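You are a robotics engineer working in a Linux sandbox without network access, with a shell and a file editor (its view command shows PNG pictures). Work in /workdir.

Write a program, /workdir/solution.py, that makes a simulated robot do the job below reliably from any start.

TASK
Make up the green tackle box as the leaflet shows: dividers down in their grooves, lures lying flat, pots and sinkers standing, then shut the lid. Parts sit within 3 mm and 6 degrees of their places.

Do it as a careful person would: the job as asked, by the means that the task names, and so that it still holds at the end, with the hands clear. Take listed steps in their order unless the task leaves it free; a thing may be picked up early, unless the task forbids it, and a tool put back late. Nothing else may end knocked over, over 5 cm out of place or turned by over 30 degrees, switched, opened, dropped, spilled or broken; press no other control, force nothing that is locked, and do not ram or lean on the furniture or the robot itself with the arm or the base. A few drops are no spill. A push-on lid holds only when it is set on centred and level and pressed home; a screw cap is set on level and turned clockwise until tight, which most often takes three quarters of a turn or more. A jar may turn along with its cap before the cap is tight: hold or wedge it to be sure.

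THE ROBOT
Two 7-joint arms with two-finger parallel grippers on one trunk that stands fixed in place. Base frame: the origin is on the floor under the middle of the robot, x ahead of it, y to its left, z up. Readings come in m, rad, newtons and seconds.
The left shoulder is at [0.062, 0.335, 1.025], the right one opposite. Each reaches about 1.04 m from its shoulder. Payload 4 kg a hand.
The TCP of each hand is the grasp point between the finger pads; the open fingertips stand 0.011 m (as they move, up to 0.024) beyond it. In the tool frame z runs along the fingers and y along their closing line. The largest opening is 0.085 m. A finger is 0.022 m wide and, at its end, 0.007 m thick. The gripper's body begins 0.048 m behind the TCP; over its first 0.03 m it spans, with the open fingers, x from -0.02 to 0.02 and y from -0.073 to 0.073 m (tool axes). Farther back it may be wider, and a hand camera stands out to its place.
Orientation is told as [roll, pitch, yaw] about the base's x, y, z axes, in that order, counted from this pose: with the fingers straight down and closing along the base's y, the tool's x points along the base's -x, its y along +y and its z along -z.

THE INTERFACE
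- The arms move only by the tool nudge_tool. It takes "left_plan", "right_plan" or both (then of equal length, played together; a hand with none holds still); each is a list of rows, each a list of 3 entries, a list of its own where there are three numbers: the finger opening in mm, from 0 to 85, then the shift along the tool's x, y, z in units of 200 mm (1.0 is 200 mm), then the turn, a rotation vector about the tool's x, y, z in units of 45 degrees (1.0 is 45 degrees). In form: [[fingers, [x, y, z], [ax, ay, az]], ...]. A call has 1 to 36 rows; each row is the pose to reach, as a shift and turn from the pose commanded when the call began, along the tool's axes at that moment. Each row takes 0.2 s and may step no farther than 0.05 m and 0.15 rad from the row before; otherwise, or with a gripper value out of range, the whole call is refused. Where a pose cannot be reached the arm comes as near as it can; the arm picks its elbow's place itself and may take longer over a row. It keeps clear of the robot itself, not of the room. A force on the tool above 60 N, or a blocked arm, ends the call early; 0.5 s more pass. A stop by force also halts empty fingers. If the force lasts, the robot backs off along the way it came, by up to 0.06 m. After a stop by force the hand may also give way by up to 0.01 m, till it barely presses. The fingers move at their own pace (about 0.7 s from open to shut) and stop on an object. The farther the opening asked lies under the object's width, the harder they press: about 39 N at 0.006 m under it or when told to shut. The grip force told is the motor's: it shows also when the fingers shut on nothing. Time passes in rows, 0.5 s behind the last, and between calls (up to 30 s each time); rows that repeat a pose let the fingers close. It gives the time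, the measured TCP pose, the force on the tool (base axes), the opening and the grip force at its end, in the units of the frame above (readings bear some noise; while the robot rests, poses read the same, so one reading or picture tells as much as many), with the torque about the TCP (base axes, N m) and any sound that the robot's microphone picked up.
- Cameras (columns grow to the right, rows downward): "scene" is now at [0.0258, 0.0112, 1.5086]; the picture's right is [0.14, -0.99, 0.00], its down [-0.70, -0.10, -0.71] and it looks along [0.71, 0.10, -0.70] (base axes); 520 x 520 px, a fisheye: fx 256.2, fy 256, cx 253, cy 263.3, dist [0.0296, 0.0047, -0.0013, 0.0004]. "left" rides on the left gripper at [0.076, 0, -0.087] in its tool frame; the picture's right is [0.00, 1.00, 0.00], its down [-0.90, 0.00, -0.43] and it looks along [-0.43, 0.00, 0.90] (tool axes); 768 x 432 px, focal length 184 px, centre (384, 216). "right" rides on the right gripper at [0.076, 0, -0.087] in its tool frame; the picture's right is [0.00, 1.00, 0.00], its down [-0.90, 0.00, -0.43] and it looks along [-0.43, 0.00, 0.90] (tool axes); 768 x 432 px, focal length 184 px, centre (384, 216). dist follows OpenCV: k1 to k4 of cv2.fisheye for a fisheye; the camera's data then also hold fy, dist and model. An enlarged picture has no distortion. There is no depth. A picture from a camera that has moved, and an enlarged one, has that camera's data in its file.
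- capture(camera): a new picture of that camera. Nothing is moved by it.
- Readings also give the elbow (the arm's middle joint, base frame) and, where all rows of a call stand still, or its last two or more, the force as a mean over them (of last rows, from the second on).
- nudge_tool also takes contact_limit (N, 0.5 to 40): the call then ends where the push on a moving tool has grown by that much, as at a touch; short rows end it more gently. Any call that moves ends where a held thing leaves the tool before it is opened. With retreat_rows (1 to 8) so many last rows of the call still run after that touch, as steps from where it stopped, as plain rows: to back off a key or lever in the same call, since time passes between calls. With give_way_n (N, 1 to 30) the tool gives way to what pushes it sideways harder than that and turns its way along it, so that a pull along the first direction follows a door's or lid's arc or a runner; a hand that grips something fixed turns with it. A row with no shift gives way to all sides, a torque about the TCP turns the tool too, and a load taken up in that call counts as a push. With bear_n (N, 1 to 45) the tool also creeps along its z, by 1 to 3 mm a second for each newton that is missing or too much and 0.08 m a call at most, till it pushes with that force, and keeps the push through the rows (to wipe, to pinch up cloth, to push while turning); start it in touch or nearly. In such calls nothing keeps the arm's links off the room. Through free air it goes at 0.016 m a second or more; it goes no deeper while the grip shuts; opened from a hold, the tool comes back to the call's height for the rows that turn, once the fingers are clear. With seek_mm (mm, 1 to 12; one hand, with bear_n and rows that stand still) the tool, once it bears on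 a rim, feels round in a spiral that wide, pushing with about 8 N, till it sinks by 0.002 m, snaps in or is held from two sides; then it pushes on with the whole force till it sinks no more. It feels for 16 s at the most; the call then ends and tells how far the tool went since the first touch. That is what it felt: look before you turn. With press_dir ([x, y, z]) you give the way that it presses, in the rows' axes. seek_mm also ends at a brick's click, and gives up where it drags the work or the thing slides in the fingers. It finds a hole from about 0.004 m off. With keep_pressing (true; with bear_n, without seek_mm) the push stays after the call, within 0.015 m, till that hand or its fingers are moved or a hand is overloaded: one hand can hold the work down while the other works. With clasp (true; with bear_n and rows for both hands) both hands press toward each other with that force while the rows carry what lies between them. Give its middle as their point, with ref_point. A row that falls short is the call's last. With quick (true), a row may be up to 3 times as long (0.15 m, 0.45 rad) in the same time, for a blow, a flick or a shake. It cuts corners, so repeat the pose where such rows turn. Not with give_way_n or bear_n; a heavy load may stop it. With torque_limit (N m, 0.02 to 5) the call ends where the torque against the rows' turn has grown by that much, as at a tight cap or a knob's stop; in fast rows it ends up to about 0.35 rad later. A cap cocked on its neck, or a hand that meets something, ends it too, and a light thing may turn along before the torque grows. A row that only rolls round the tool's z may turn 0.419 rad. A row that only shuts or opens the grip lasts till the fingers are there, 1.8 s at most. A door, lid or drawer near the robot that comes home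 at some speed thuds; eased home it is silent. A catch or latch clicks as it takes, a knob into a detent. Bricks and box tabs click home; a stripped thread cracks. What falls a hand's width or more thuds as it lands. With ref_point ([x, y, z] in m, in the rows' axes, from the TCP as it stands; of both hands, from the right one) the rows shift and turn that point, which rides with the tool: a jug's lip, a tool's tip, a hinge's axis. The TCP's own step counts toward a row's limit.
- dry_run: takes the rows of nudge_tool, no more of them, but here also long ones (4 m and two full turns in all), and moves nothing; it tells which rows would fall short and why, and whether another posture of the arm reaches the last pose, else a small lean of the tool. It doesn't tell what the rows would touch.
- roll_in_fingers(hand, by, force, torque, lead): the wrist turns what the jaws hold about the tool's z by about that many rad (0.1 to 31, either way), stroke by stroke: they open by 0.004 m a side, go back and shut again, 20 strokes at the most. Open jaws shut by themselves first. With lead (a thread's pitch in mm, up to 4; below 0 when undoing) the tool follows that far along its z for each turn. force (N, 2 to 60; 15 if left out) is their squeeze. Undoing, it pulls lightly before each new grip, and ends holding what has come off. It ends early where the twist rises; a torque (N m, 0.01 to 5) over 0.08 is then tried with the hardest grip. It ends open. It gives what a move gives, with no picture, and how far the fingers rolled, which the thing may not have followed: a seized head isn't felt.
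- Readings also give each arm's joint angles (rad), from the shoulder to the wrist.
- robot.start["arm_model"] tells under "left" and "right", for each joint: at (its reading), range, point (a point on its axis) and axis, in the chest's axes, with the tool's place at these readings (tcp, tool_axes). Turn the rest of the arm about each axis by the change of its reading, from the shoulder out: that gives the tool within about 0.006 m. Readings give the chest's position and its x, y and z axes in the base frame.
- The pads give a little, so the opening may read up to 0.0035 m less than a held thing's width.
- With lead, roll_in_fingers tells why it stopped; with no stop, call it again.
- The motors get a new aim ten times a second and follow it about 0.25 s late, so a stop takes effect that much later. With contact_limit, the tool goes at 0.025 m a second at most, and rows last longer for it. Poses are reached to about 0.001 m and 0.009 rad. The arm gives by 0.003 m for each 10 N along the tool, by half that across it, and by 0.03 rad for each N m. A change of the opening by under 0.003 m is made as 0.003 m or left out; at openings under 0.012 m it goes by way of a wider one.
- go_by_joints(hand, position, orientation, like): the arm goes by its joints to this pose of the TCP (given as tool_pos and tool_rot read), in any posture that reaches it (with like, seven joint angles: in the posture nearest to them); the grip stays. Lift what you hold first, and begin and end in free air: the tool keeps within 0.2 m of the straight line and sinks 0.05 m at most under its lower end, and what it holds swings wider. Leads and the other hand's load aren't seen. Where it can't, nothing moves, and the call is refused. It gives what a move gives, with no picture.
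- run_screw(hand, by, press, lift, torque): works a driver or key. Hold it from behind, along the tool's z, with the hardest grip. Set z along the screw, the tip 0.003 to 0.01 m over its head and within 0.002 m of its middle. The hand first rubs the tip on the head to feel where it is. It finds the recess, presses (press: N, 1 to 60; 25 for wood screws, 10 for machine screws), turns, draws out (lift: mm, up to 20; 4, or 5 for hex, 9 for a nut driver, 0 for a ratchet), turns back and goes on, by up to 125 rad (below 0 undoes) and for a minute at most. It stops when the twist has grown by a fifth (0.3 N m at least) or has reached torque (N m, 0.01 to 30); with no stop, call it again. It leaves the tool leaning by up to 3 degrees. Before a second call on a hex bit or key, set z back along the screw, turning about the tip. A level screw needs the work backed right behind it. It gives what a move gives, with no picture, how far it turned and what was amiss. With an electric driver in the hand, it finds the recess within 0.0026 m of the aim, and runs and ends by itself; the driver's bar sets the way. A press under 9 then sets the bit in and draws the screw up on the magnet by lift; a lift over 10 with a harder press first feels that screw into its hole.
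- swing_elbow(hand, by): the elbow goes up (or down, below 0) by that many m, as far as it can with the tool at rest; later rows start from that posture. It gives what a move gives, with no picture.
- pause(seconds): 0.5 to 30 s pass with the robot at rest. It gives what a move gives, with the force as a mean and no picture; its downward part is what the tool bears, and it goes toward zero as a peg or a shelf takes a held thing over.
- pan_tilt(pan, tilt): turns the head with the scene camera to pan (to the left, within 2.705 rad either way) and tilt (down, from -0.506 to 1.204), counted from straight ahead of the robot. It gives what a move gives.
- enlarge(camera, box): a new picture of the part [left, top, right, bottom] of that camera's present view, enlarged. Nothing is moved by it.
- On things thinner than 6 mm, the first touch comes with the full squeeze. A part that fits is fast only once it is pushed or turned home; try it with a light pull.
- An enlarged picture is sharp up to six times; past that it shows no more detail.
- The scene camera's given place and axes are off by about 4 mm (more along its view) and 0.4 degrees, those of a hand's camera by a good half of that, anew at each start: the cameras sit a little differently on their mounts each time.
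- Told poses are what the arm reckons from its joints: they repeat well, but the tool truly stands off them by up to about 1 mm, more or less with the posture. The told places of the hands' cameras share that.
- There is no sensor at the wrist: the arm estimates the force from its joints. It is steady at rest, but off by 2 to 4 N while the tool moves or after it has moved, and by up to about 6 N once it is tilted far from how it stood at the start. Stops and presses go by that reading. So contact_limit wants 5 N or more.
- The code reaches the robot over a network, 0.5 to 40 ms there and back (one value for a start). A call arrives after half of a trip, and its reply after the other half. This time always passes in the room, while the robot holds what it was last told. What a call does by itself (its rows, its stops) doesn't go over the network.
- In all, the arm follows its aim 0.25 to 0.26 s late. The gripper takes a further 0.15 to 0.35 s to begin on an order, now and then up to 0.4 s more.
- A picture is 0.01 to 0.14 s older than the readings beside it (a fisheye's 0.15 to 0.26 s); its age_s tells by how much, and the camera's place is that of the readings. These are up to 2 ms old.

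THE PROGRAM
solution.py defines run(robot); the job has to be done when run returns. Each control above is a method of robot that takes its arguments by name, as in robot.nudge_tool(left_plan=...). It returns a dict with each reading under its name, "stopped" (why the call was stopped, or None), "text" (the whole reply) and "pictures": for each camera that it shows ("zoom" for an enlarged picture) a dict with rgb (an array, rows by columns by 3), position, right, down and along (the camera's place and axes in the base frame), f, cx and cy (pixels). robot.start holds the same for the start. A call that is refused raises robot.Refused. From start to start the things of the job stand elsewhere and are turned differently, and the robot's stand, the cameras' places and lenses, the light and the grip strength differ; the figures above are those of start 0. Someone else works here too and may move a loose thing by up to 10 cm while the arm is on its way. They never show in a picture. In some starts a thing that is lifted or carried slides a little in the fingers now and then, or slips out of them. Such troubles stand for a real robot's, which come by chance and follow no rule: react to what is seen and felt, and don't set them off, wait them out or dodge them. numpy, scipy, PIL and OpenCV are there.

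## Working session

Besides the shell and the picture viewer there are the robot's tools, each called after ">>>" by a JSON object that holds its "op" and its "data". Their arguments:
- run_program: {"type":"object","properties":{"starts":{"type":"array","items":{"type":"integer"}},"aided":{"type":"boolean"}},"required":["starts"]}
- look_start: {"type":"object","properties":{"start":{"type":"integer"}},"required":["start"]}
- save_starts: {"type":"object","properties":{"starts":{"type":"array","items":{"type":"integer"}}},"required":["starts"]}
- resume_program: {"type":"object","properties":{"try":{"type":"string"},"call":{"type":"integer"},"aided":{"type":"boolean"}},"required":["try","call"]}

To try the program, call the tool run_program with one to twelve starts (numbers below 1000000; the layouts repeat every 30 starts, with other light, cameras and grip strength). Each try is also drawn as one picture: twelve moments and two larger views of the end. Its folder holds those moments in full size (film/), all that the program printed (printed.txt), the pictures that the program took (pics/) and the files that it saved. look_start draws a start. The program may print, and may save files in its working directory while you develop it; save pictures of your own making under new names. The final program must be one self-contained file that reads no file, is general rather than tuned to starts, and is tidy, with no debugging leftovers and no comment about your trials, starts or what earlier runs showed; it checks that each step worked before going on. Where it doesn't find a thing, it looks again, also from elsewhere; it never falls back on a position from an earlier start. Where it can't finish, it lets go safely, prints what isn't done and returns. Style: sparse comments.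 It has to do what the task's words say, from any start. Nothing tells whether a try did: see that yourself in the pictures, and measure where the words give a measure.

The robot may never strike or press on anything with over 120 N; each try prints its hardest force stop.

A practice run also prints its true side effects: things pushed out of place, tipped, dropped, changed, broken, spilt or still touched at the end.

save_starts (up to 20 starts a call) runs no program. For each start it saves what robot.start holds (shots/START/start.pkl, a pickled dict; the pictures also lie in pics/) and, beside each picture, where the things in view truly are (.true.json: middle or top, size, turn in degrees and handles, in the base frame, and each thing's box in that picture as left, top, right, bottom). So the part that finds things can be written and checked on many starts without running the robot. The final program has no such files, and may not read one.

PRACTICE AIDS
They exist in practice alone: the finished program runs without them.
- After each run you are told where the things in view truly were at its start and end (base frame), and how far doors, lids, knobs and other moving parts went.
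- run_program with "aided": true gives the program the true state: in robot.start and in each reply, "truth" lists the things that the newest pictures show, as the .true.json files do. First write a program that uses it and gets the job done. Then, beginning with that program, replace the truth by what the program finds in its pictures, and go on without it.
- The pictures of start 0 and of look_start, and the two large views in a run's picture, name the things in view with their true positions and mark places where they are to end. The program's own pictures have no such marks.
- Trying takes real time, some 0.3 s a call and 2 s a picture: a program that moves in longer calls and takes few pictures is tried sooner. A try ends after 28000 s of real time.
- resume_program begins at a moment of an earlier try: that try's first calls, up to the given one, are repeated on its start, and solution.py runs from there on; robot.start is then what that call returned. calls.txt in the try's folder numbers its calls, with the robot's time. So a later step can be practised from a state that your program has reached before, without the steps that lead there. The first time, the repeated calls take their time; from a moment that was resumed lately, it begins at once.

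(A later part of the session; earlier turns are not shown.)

```bash
cd /workdir && cat src/f_job.py
```

```text
# ---------------------------------------------------------------- looking about

class Stuck(Exception):
    """The job can't be taken any further."""


class Scout:
    """Moves the hand that is at work about the table, and keeps the world up to date."""

    def __init__(self, robot):
        self.rig, self.world = Rig(robot), World()
        self.planner = Planner(self.rig, self.world)
        self.hand, self.held, self.exit = "left", None, None
        self.doubts, self.hints, self.faces, self.tries = [], [], {}, Counter()
        self.box_in_doubt, self.box_measured = False, False

    def tool(self):
        return self.rig.tool(self.hand)

    def load(self):
        return [placed(self.held.T, self.held.kind.body)] if self.held else []

    def travel(self, hand, goal, opening=None):
        if hand != self.hand:
            self.park()
            self.hand = hand
        if opening not in (None, self.rig.asked[hand]):
            if not self.planner.may_grip(hand, opening):
                self.park()
            self.rig.grip(hand, opening)
        if np.abs(goal - self.rig.joints(hand)).max() > 0.01:
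            try:
                for q in [goal] if self.world.box is None else self.planner.route(hand, goal, self.load()):
                    self.rig.swing(hand, q)
            except Blocked:
                self.planner.shunned[hand].append(goal)
                raise

    def park(self):
        self.travel(self.hand, np.append(PARKED[:6], np.clip(self.rig.joints(self.hand)[6], -1.6, 1.6)))

    def calibrate(self, hand):
        """Finds the mount of a hand's camera, against other backgrounds if the fingers don't stand out."""
        found, q = [], self.rig.joints(hand)
        self.rig.swing(hand, PARKED + [q[0], 0, q[0], 0, 0, 0, q[6]])  # the elbow rises in its own plane, off the wall
        for roll in (np.clip(q[6], -1.6, 1.6), 0, 1.6, -1.6):
            self.travel(hand, np.append(PARKED[:6], roll))
            found.append(self.rig.calibrate(hand))
            if found[-1][0] > 0.8:
                break
        quality, self.rig.mounts[hand] = max(found, key=lambda f: f[0])
        if quality < 0.55:
            raise Stuck(f"the {hand} camera doesn't show the fingers")

    def scan(self, camera):
        """A map of the table by the head's camera, or by that of a hand held high over it."""
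        tiles = [(np.array([x, y, TABLE]), half) for x, half in ((0.38, 64), (0.72, 56)) for y in (0.36, 0, -0.36)]
        if camera == "scene":
            return Scan([self.rig.overlook(place, half) for place, half in tiles])
        above = pose((0.42, 0.17 if camera == "left" else -0.17, 1.17), DOWN)
        self.travel(camera, self.rig.chains[camera].solve(above[None], 0.0)[0][0])
        scan = Scan([self.rig.look(camera, place + corners((-200, 200), (-210, 210), 0)) for place, _ in tiles])
        scan.cover(scan.views[0].blockers[:10], 3)
        return scan

    def survey(self):
        self.park()
        for camera in ("scene",) + HANDS:
            if self.take_stock(self.scan(camera)) and self.world.rack is not None:
                return
        if self.world.box is None:
            raise Trouble("the box is not in sight")

    def take_stock(self, scan):
        world = self.world
        if world.front is None:
            world.front, world.wall = scan.table_edges()
        scan.free &= (scan.points[..., 0] > world.front) & (scan.points[..., 1] < world.wall - 0.01)
        world.cards = world.cards or scan.cards()
        scan.free &= scan.points[..., 0] < world.back()
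        for card in world.cards:
            scan.cover(placed(card, CARD_BODY), 3)
        box, lid = scan.box(world.box)
        if box is None:
            return False
        if world.box is None:
            world.box, world.lid = box, lid
        if np.any(np.array(apart(box, world.box)) > [0.011, 2.5 * DEG]) or lid != world.lid:
            world.move_box(box)
            world.lid, self.box_in_doubt, self.box_measured = lid, bool(world.packed), False
        scan.cover(placed(box, BOX_OUTSIDE), 3)
        scan.cover(placed(lid_pose(box, lid), LID_OPAQUE), 2)
        rack = scan.rack()
        if rack is not None and (world.rack is None or np.linalg.norm((rack - world.rack)[:3, 3]) > 0.03):
            world.move_rack(None)
            world.rack = rack
            world.loose += [Thing(DIVIDER, rack @ slot) for slot in RACK_SLOTS if world.missing()[DIVIDER] == len(RACK_SLOTS)]
        if world.rack is not None:
            scan.cover(placed(world.rack, block((-98, 98), (-28, 28), (0, 36))), 3)
        world.loose = [thing for thing in world.loose if thing.sure or world.racked(thing)]
        for thing in world.loose:
            scan.cover(placed(thing.T, thing.kind.body), 9)
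        for kind in KINDS:
            world.loose += scan.things(kind, world.missing()[kind], self.doubts)
        world.correct(box[:3, 3], 0.24, (world.box - box)[:3, 3])
        return True

    def see(self, thing, reach, spin):
        """Measures a loose thing with the hand's camera; forgets it if it isn't there."""
        world, view = self.world, self.rig.look(self.hand, thing.around(reach + 6 * MM))
        T, thing.quality = refit(thing, [view], reach, spin, [world.screens(thing)])
        if thing.quality < (0.3 if thing.kind.form == "lure" or not thing.upright else 0.4):
            world.loose.remove(thing)
            self.doubts.append(thing)
            self.suspect(thing.place)
            raise Trouble(f"the {thing.kind.name} isn't where it was")
        if not thing.sure and not world.racked(thing):
            world.correct(thing.place, 0.1, (T - thing.T)[:3, 3])
        thing.T, thing.sure = T, True
        return view

    def see_roll(self, lure, reach, spin):
        """How far a lure is rolled off its flat. Where its eye doesn't show, that is far."""
        view = self.see(lure, reach, spin)
        roll = find_roll(lure, view)
        roll = -28 * DEG if roll is None else np.clip(roll, -28 * DEG, 28 * DEG)
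        lure.rolled = not -8 * DEG < roll < 9 * DEG
        return roll

    def see_box(self, reach, views=None):
        world = self.world
        views = views or [self.rig.look(self.hand, apply(world.box, corners((-130, 130), (-68, 68), RIM)))]
        T, quality = fit(world.box, [(view, BOX_SHAPE) for view in views],
                         shifts(reach, X, Y) + shifts(2 * MM, Z) + turns(6 * reach, Z),
                         [placed(self.tool(), blocks) for blocks in self.load()])
        if quality < 0.35 or abs(T[2, 3] - TABLE) > 5 * MM:
            raise Trouble("the box isn't where it was")
        if not self.box_measured:
            world.correct(T[:3, 3], 0.24, (T - world.box)[:3, 3])
        moved, self.box_measured = self.box_measured and apart(T, world.box)[0] > 6 * MM, True
        world.move_box(T)
        if moved:
            self.box_in_doubt = bool(world.packed)
            raise Trouble("the box has moved")

    def see_rack(self):
        world = self.world
        view = self.rig.look(self.hand, apply(world.rack, corners((-120, 120), (-45, 45), 16)))
        dividers = [(apply(inverse(world.rack) @ thing.T, cloud), cue)
                    for thing in filter(world.racked, world.loose) for cloud, cue in DIVIDER.shape[:1]]
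        T, quality = fit(world.rack, [(view, RACK_SHAPE + dividers)], shifts(18 * MM, X, Y) + turns(5 * DEG, Z))
        world.move_rack(T if quality > 0.3 else None)
        if world.rack is None:
            raise Trouble("the rack isn't where it was")

    def see_lid(self):
        world = self.world
        view = self.rig.look(self.hand, np.vstack([apply(lid_pose(world.box, angle), corners((-130, 130), (-135, 0), 0))
                                                   for angle in (LID_SHUT, LID_STOP)]))
        angle, quality = find_lid(world.box, [view])
        if quality > 0.25:
            world.lid = angle

    def suspect(self, place):
        """Notes a place where something may have come to lie."""
        self.hints.append(np.append(place[:2], TABLE + 0.01))
        self.box_in_doubt |= self.world.off_box(place) < 0.08

    def look_round(self, place, region, distance=0.1):
        """Pictures of a region from four sides."""
        hand, postures = self.planner.lookout(place, distance)
        views = []
        for q in postures[::-1] if hand and self.rig.joints(hand)[6] > 0 else postures:
            self.travel(hand, q, 85)
            views.append(self.rig.look(hand, region))
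        return views

    def puzzling(self, thing):
        """Whether it takes a close look to tell which way up a thing is."""
        return not thing.upright or thing.kind in self.faces or thing.kind is DIVIDER and not self.world.racked(thing)

    def vague(self):
        """The things that a survey didn't show well enough."""
        return [thing for thing in self.world.loose
                if not (thing.sure or self.world.racked(thing)) and (thing.quality < 0.6 or self.puzzling(thing))]

    def pick_out(self, views, place):
        """Adds what is missing or vague, as far as the pictures show it; what isn't in a seat gets a closer look."""
        world, guesses = self.world, self.vague()
        world.loose = [thing for thing in world.loose if thing not in guesses]

        def credible(thing):
            near = 4 * MM if world.off_box(thing.place) < 0.02 else 0.03
            return sum(other.kind is thing.kind and np.linalg.norm(other.place - thing.place) < near for other in self.doubts) < 3

        while found := [thing for kind in world.missing()
                        for thing in list(filter(credible, locate(kind, views, place, 0.17, world)))[:1]]:
            thing = max(found, key=lambda thing: thing.quality)
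            if thing.quality < 0.7 or self.puzzling(thing):
                thing = self.examine(thing, views)
            if thing:
                world.loose.append(thing)
        for guess in guesses:
            if world.missing()[guess.kind] and all(np.linalg.norm(guess.place - thing.place) > 0.02 for thing in world.things()):
                world.loose.append(guess)

    def examine(self, thing, views):
        """The thing as it lies by close pictures from all round, or None if it isn't there."""
        close = self.look_round(thing.place, thing.around(0.02), 0.07)
        if not close and thing.quality > 0.5:
            return thing
        views = (views[-4:] if self.world.veiled(thing.place) else []) + [self.rig.look(self.hand, thing.around(0.13))]
        for again in locate(thing.kind, close + views, thing.place, 0.024, self.world) if close else ():
            if again.kind is DIVIDER:
                again.T = righted(again, close, [self.world.screens()])
            if again.kind.form == "lure":
                again.flipped = self.wrong_side(again, close)
            return again
        self.doubts += [thing] * 3

    def wrong_side(self, lure, views):
        """Whether a lure shows no eye on top, or another pattern than it did at first."""
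        if self.world.off_box(lure.place) > 0 and not any(shows_eye(lure, view) for view in views):
            return True
        patterns = [speckles(lure, view, self.world.screens()) for view in views]
        matches = [likeness(known, pattern) for known in self.faces.get(lure.kind, ()) for pattern in patterns]
        return np.isfinite(matches).any() and np.nanmax(matches) < 0.36

    def confirm(self, thing):
        """Takes a close look at a thing that the survey didn't show well."""
        self.world.loose.remove(thing)
        thing = self.examine(thing, [])
        if thing is None:
            return self.survey()
        thing.sure = True
        self.world.loose.append(thing)

    def search(self, place):
        views = self.look_round(place, place + corners((-120, 120), (-120, 120), 0))
        if views:
            self.pick_out(views, place)
        for thing in self.world.strays():
            self.book(thing)

    def inspect(self):
        """Checks every part in the box, and finds what has strayed into it."""
        world = self.world
        middle = apply(world.box, 0.02 * Z)
        views = self.look_round(middle, apply(world.box, corners((-150, 150), (-90, 90), (0, RIM))))
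        if not views:
            raise Stuck("the box is out of reach")
        self.see_box(14 * MM, views)
        world.loose = [thing for thing in world.loose if thing not in world.strays()]
        for slot in list(world.packed):
            part = world.unpack(slot)
            screens = [world.screens(part)]
            T, part.quality = refit(part, views, 5 * MM, 6 * DEG, screens, 4 * MM * (part.kind is DIVIDER))
            if part.quality > (0.4 if part.kind.form == "lure" else 0.58):
                part.T = part.T if part.kind.form == "lure" and np.all(np.array(apart(T, part.T)) < [3 * MM, 4 * DEG]) else T
            elif share_in_view(part, views, screens) > 0.3:
                world.loose.remove(part)
                self.hints.append(part.place)
        self.pick_out(views, middle)
        for thing in world.strays():
            self.book(thing)
        self.box_in_doubt = False

    def book(self, thing, tries=0):
        """Counts a thing as packed if it sits in a seat; the more tries it has taken, the less is asked."""
        slot, seat = self.world.seating(thing)
        off, askew = apart(seat, thing.T)
        if thing.kind is DIVIDER:  # its grooves hold it sideways, and it can't sit too low
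            x, _, z = (inverse(seat) @ thing.T)[:3, 3]
            off = np.hypot(x, max(z, 0)) if off < 6 * MM else off
        tries = max(tries, self.tries["pack", slot], self.tries["check", None])
        slack = np.interp(tries, [2, 5, 9], [2.2, 2.8, 6]) + (thing.kind is DIVIDER)
        if off < slack * MM and askew < 2 * slack * DEG and not (thing.rolled or thing.flipped):
            self.world.pack(thing, slot)
        return thing not in self.world.loose


# ---------------------------------------------------------------- handling things

class Handler(Scout):
    """Takes things and puts them down, rolls lures flat, draws the box and shuts it."""

    def __init__(self, robot):
        super().__init__(robot)
        self.hold, self.grasp = None, None

    def enter(self, stance):
        self.travel(stance.hand, stance.q, None if self.held else stance.opening)
        self.exit = self.tool()[:3, 3], unit(stance.lift)

    def leave(self):
        if self.exit:
            (place, way), self.exit = self.exit, None
            left = (place - self.tool()[:3, 3]) @ way
            for length, stride in ((min(left, 0.025), 0.008), (left - 0.025, 0.02)):
                if length > MM:
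                    self.rig.nudge(self.hand, length * way, stride)

    def pinch(self, T, stance):
        """Goes in from close by and shuts the fingers on what is at T."""
        rig, hand, hold = self.rig, self.hand, stance.hold
        hold.price += 1.5  # stays on a hold that fails
< truncated lines 309-484 >
...:
            rig.settle(hand, shifted(tips, above * Z), 0.5 * MM)
        if rig.slide(hand, shifted(tips, -8 * MM * Z), 4 * MM, touch=5):
            rig.nudge(hand, -press * Z, MM)
            rig.nudge(hand, way, 3 * MM, touch=12)
        rig.nudge(hand, 5 * MM * Z, 2 * MM)
        self.leave()

    def draw_box(self, by):
        world = self.world
        stance = self.planner.touch(world.box, wall_holds(), 8)
        if stance is None:
            raise Stuck("the box is out of reach")
        self.enter(stance)
        self.see_box(14 * MM)
        self.rig.approach(self.hand, shifted(world.box @ stance.hold.tool, 0.35 * stance.lift))
        self.see_box(2 * MM)
        self.pinch(world.box, stance)
        start = self.tool()
        try:
            for share in np.linspace(0, 1, 2 + int(np.linalg.norm(by) / 0.04))[1:]:
                self.rig.approach(self.hand, shifted(start, share * by), 1.3 * MM)  # any faster, and the parts creep
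        finally:
            gone = (self.tool() - start)[:3, 3] * [1, 1, 0]
            world.move_box(shifted(world.box, gone))
            world.drawn, self.box_measured = world.drawn + gone, False
            self.rig.grip(self.hand, stance.opening)
        self.leave()
        self.survey()

    def lower_lid(self, hand, q, style):
        rig, world = self.rig, self.world
        self.travel(hand, q, LID_OPENING)
        self.see_box(14 * MM)
        path = lid_path(world.box, *style)
        self.exit = self.tool()[:3, 3], Z
        rig.approach(hand, shifted(path[0], 0.03 * Z))
        rig.approach(hand, path[0], 0.008)
        rig.follow(hand, path[1:])
        rig.nudge(hand, -0.012 * world.box[:3, 1], 2 * MM)
        self.exit = self.tool()[:3, 3] + 0.08 * Z, Z
        self.leave()
        self.see_lid()

    def latch(self):
        """Presses the lid's edge down until it stays there; tells whether it does. A jolt would roll the lures."""
        stance = self.planner.supposing(lid=0).touch(self.world.box, fingertips((0, -55, 48), range(0, 360, 90)), 0)
        if stance is None:
            raise Stuck("the lid's catch is out of reach")
        rig, hand, above = self.rig, stance.hand, self.world.box @ stance.hold.tool

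        def feel():
            rig.approach(hand, above)
            if not rig.slide(hand, shifted(above, -0.02 * Z), 0.6 * MM, touch=5):
                raise Trouble("the lid isn't where it was")
            return 48 + (self.tool() - above)[2, 3] / MM

        self.enter(stance)
        ajar = feel()
        for _ in range(60):
            if "click" in rig.now["text"] or rig.now[hand + "_force"][2] > 46:
                break
            rig.nudge(hand, -MM * Z, 0.6 * MM)
        rig.nudge(hand, 0.014 * Z, MM)
        shut = feel() < max(39, ajar - 2)
        rig.nudge(hand, 5 * MM * Z, MM)
        self.leave()
        return shut


# ---------------------------------------------------------------- the job

class Job(Handler):
    """Chooses each next step from what is known of the table."""

    def __init__(self, robot):
        super().__init__(robot)
        self.order = list(range(len(LEAFLET)))
        self.places, self.stroked, self.berth = [], [], None
        self.prepared, self.checked, self.shut = False, False, False

    def run(self):
        for hand in HANDS:
            self.calibrate(hand)
        upset = True
        while not self.shut:
            try:
                if upset:
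                    self.regroup()
                upset = False
                self.step()
            except Trouble as trouble:
                print(f"Looking again: {trouble}")
                self.count("get on", None, 40)
                upset = True

    def regroup(self):
        if self.held:
            self.rig.grip(self.hand, self.rig.asked[self.hand])
            if not self.holding():
                self.held = None
                self.suspect(self.tool()[:3, 3])
                self.hold.price += 2 * (self.tries["slip", self.hold] > 0)
                self.tries["slip", self.hold] += 1
        self.checked = False
        self.leave()
        self.survey()

    def step(self):
        world = self.world
        rolled = [thing for thing in world.loose if thing.rolled]
        flipped = [thing for thing in world.loose if thing.flipped and thing.tilt < 15 * DEG and thing not in world.strays()]
        likely = [thing for thing in self.vague() if not self.hints or apart(pose(self.hints[-1]), thing.T)[0] < 0.15]
        if not world.missing() and not self.vague():
            self.hints, self.places = [], []
        if self.held:
            self.set_down()
        elif world.lid == LID_SHUT:
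            self.finish()
        elif self.box_in_doubt:
            self.inspect()
        elif likely:
            self.count("make things out", None, 40)
            self.confirm(likely[0])
        elif flipped:
            self.turn_over(flipped[0])
        elif rolled:
            self.count("flatten", rolled[0].kind, 10)
            self.flatten(rolled[0])
            self.book(rolled[0])
        elif world.strays() and not self.hints:
            self.clear(max(world.strays(), key=lambda thing: thing.place[2]))
        elif world.missing() or self.vague():
            self.hunt()
        elif not self.prepared:
            self.prepare()
        elif world.due():
            self.pack()
        elif np.linalg.norm(world.drawn) > LEEWAY:
            self.draw_box(-world.drawn)
        elif not self.checked:
            self.check()
        else:
            self.count("shut the lid", None, 5)
            way = self.planner.lid_way()
            self.lower_lid(*way) if way else self.make_room(Planner.lid_way, -X)

    def prepare(self):
        """While the box is empty, chooses its place, gets the parts out from under it and its lid, and draws it there."""
        world, home = self.world, self.planner.undrawn()
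        self.berth = home.berth() if self.berth is None else self.berth
        world.reserved = [shifted(home.world.box, self.berth)]
        with contextlib.suppress(Stuck):
            for thing in home.hindered(world.reserved[0]):
                self.count("free the parts", None, 12)
                return self.fetch(thing)
        with contextlib.suppress(Stuck):
            self.count("place the box", None, 4)
            for box in (home.world.box, world.reserved[0]):
                if apart(box, world.box)[0] > 0.015:
                    self.draw_box((box - world.box)[:3, 3])
        self.prepared, world.reserved = True, []

    def open_slots(self):
        """The slots that may be filled now."""
        stage = next((stage for stage in STAGES if set(stage) - set(self.world.packed)), ())
        return [slot for slot in self.order if slot in stage and slot not in self.world.packed]

    def fill(self, move, slot):
        self.count("pack", slot, 10)
        self.checked = False
        self.carry(move)

    def pack(self):
        world, planner, slots = self.world, self.planner, self.open_slots()
        reached = list(filter(planner.reaches, slots))
        if not reached:
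            return self.make_room(lambda planner: planner.reaches(slots[0]), -X)
        for slot in reached:
            things = [thing for thing in world.loose if thing.kind is LEAFLET[slot][0]]
            if move := cheapest(planner.pack(thing, slot) for thing in things):
                return self.fill(move, slot)
            if self.tries["relay", slot] < 6 and (move := next(filter(None, (planner.relay(thing, slot) for thing in things)), None)):
                self.tries["relay", slot] += 1
                return self.carry(move)
            self.order.append(self.order.pop(self.order.index(slot)))
        if self.tries["relay", slot] < 6:
            return self.fetch(things[0])
        self.tries["relay", slot] = 0
        self.make_room(lambda planner: list(itertools.islice(planner.stations(things[0], slot), 1)), -X)

    def make_room(self, helps, toward):
        """Draws the box to a place where the next step can be done; what is in the way goes first."""
        world, planner = self.world, self.planner
        self.count("make room", None, 14)
        for box in planner.box_places(toward, 0.15):
            in_way = planner.in_way(box)
            if helps(planner.without(*in_way).supposing(box=box)):
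                if not in_way:
                    return self.draw_box((box - world.box)[:3, 3])
                if all(moves := [planner.supposing(reserved=world.reserved + [box]).relay(thing) for thing in in_way]):
                    return self.carry(moves[0])
        raise Stuck("the next step is out of reach")

    def clear(self, stray):
        """Moves a stray to its seat or out of the box; what keeps the fingers from it comes out first."""
        world, planner = self.world, self.planner
        slot, seat = world.seating(stray)
        off, askew = apart(seat, stray.T)
        near = stray.fit and stray.kind is not DIVIDER and off < 0.024 and askew < 40 * DEG and not hidden(
            apply(seat, stray.kind.middle), stray.place[None], world.parts(stray))[0]
        self.checked = False
        if near and stray.kind.form == "lure" and stray.rolled is None:
            self.flatten(stray)
            return self.book(stray)
        stance = near and self.tries["pack", slot] < 6 and planner.shove(stray, seat)
        if stance:
            self.count("pack", slot, 10)
            return self.shove(stray, stance)
        move = (near or slot in self.open_slots()) and planner.pack(stray, slot)
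        if move:
            return self.fill(move, slot)
        if near and self.tries["pack", slot] < 5 and self.book(stray, 5):
            self.tries["pack", slot] = 5
            return
        self.count("clear the box", None, 40)
        beside = [thing for thing in world.strays() if thing is not stray and outside(stray.place, placed(thing.T, thing.kind.body)).min() < 0.03]
        move = next(filter(None, map(planner.relay, [stray] + beside)), None)
        stroke = not move and planner.stroke(stray, (seat - stray.T)[:3, 3] * [1, 1, 0] if near else world.to_open(stray))
        futile = len(self.stroked) > 3 or any(np.linalg.norm(place - stray.place) < 3 * MM for place in self.stroked)
        if move := move or (futile or not stroke) and self.unpack_beside(stray):
            self.stroked = []
            return self.carry(move)
        if not stroke:
            raise Stuck(f"the {stray.kind.name} can't be got out of the box")
        self.stroked.append(stray.place)
        self.coax(stray, *stroke)

    def unpack_beside(self, stray):
        """A move that takes a part near a stray out of the box again, those of its own row first; or None."""
        world = self.world
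        row = np.sign(apply(inverse(world.box), stray.place)[1])
        gaps = {slot: np.linalg.norm(world.part(slot).place - stray.place) for slot in world.packed}
        for slot in sorted((slot for slot in gaps if gaps[slot] < 0.08), key=lambda slot: gaps[slot] + (LEAFLET[slot][1] != row)):
            lying, part = world.packed[slot], world.unpack(slot)
            if move := self.planner.relay(part):
                return move
            part.T = world.box @ lying
            world.pack(part, slot)
        return next(filter(None, map(self.planner.relay, world.strays())), None)

    def turn_over(self, lure):
        """A lure on its edge is rolled flat and looked at again; one on its wrong side is turned over."""
        self.tries["turn over", lure.kind] += 1
        if self.tries["turn over", lure.kind] > 12:
            lure.flipped = False
        elif lure.rolled is None:
            lure.sure = not self.flatten(lure)
        elif move := self.planner.overturn(lure):
            self.carry(move)
        else:
            self.fetch(lure)

    def fetch(self, thing):
        """Gets a thing that can't be taken as it should be into the open: by hand, or by drawing the box away."""
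        planner = self.planner
        self.count("get at a part", thing.kind, 16)
        if move := planner.relay(thing):
            return self.carry(move)
        for way in planner.ways_out(thing) if not self.world.racked(thing) and self.tries["get at a part", thing.kind] % 4 else ():
            if stance := thing.upright and thing.kind is not DIVIDER and planner.shove(thing, shifted(thing.T, way)):
                return self.shove(thing, stance, way)
            if stroke := planner.stroke(thing, way):
                return self.coax(thing, *stroke)
        self.make_room(lambda planner: planner.relay(thing), unit(self.world.box[:3, 3] - thing.place))

    def hunt(self):
        """Looks for what is missing: where it was lost, in and behind the box, in the rack, then all over."""
        world = self.world
        if self.hints:
            self.places.insert(0, self.hints.pop())
        if not self.places:
            self.count("find everything", None, 3)
            self.box_in_doubt, self.doubts = True, []
            self.places = [*([world.rack[:3, 3]] if world.rack is not None and world.missing()[DIVIDER] else []),
                           *apply(world.box, corners((-70, 70), 170, 10)),
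                           *grid(np.arange(world.front + 0.09, 0.8, 0.19), np.arange(world.wall - 0.1, -0.65, -0.2), [TABLE + 0.01])]
        else:
            self.search(self.places.pop(0))

    def check(self):
        """The last look into the box, with a close one at each lure."""
        self.count("check", None, 12)
        self.inspect()
        self.checked = not self.world.due()
        for slot in [slot for slot in self.world.packed if LEAFLET[slot][0].form == "lure"] * self.checked:
            lying, lure = self.world.packed[slot], self.world.unpack(slot)
            if self.flatten(lure):
                self.checked &= self.tries["check", None] > 6
                self.book(lure)
            else:
                lure.T = self.world.box @ lying
                self.world.pack(lure, slot)

    def finish(self):
        for thing in self.world.strays():
            self.book(thing)
        if self.world.due():
            raise Stuck("the lid has fallen shut")
        self.count("latch the lid", None, 3)
        self.shut = self.latch()

    def withdraw(self):
        """Lets go of whatever is held, low over the table, and takes the hands away."""
        for action in (self.leave, lambda: self.held and self.set_down(), self.leave, self.park):
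            try:
                action()
            except (Trouble, Stuck) as trouble:
                print(f"While withdrawing: {trouble}")


def run(robot):
    job = Job(robot)
    try:
        job.run()
    except (Stuck, Trouble) as reason:
        left = [LEAFLET[slot][0].name for slot in job.world.due()] + ["shutting the lid"]
        print(f"Stopped: {reason}. Not done: {', '.join(left)}.")
    job.withdraw()
    if job.shut:
        print("The tackle box is made up and shut.")
```

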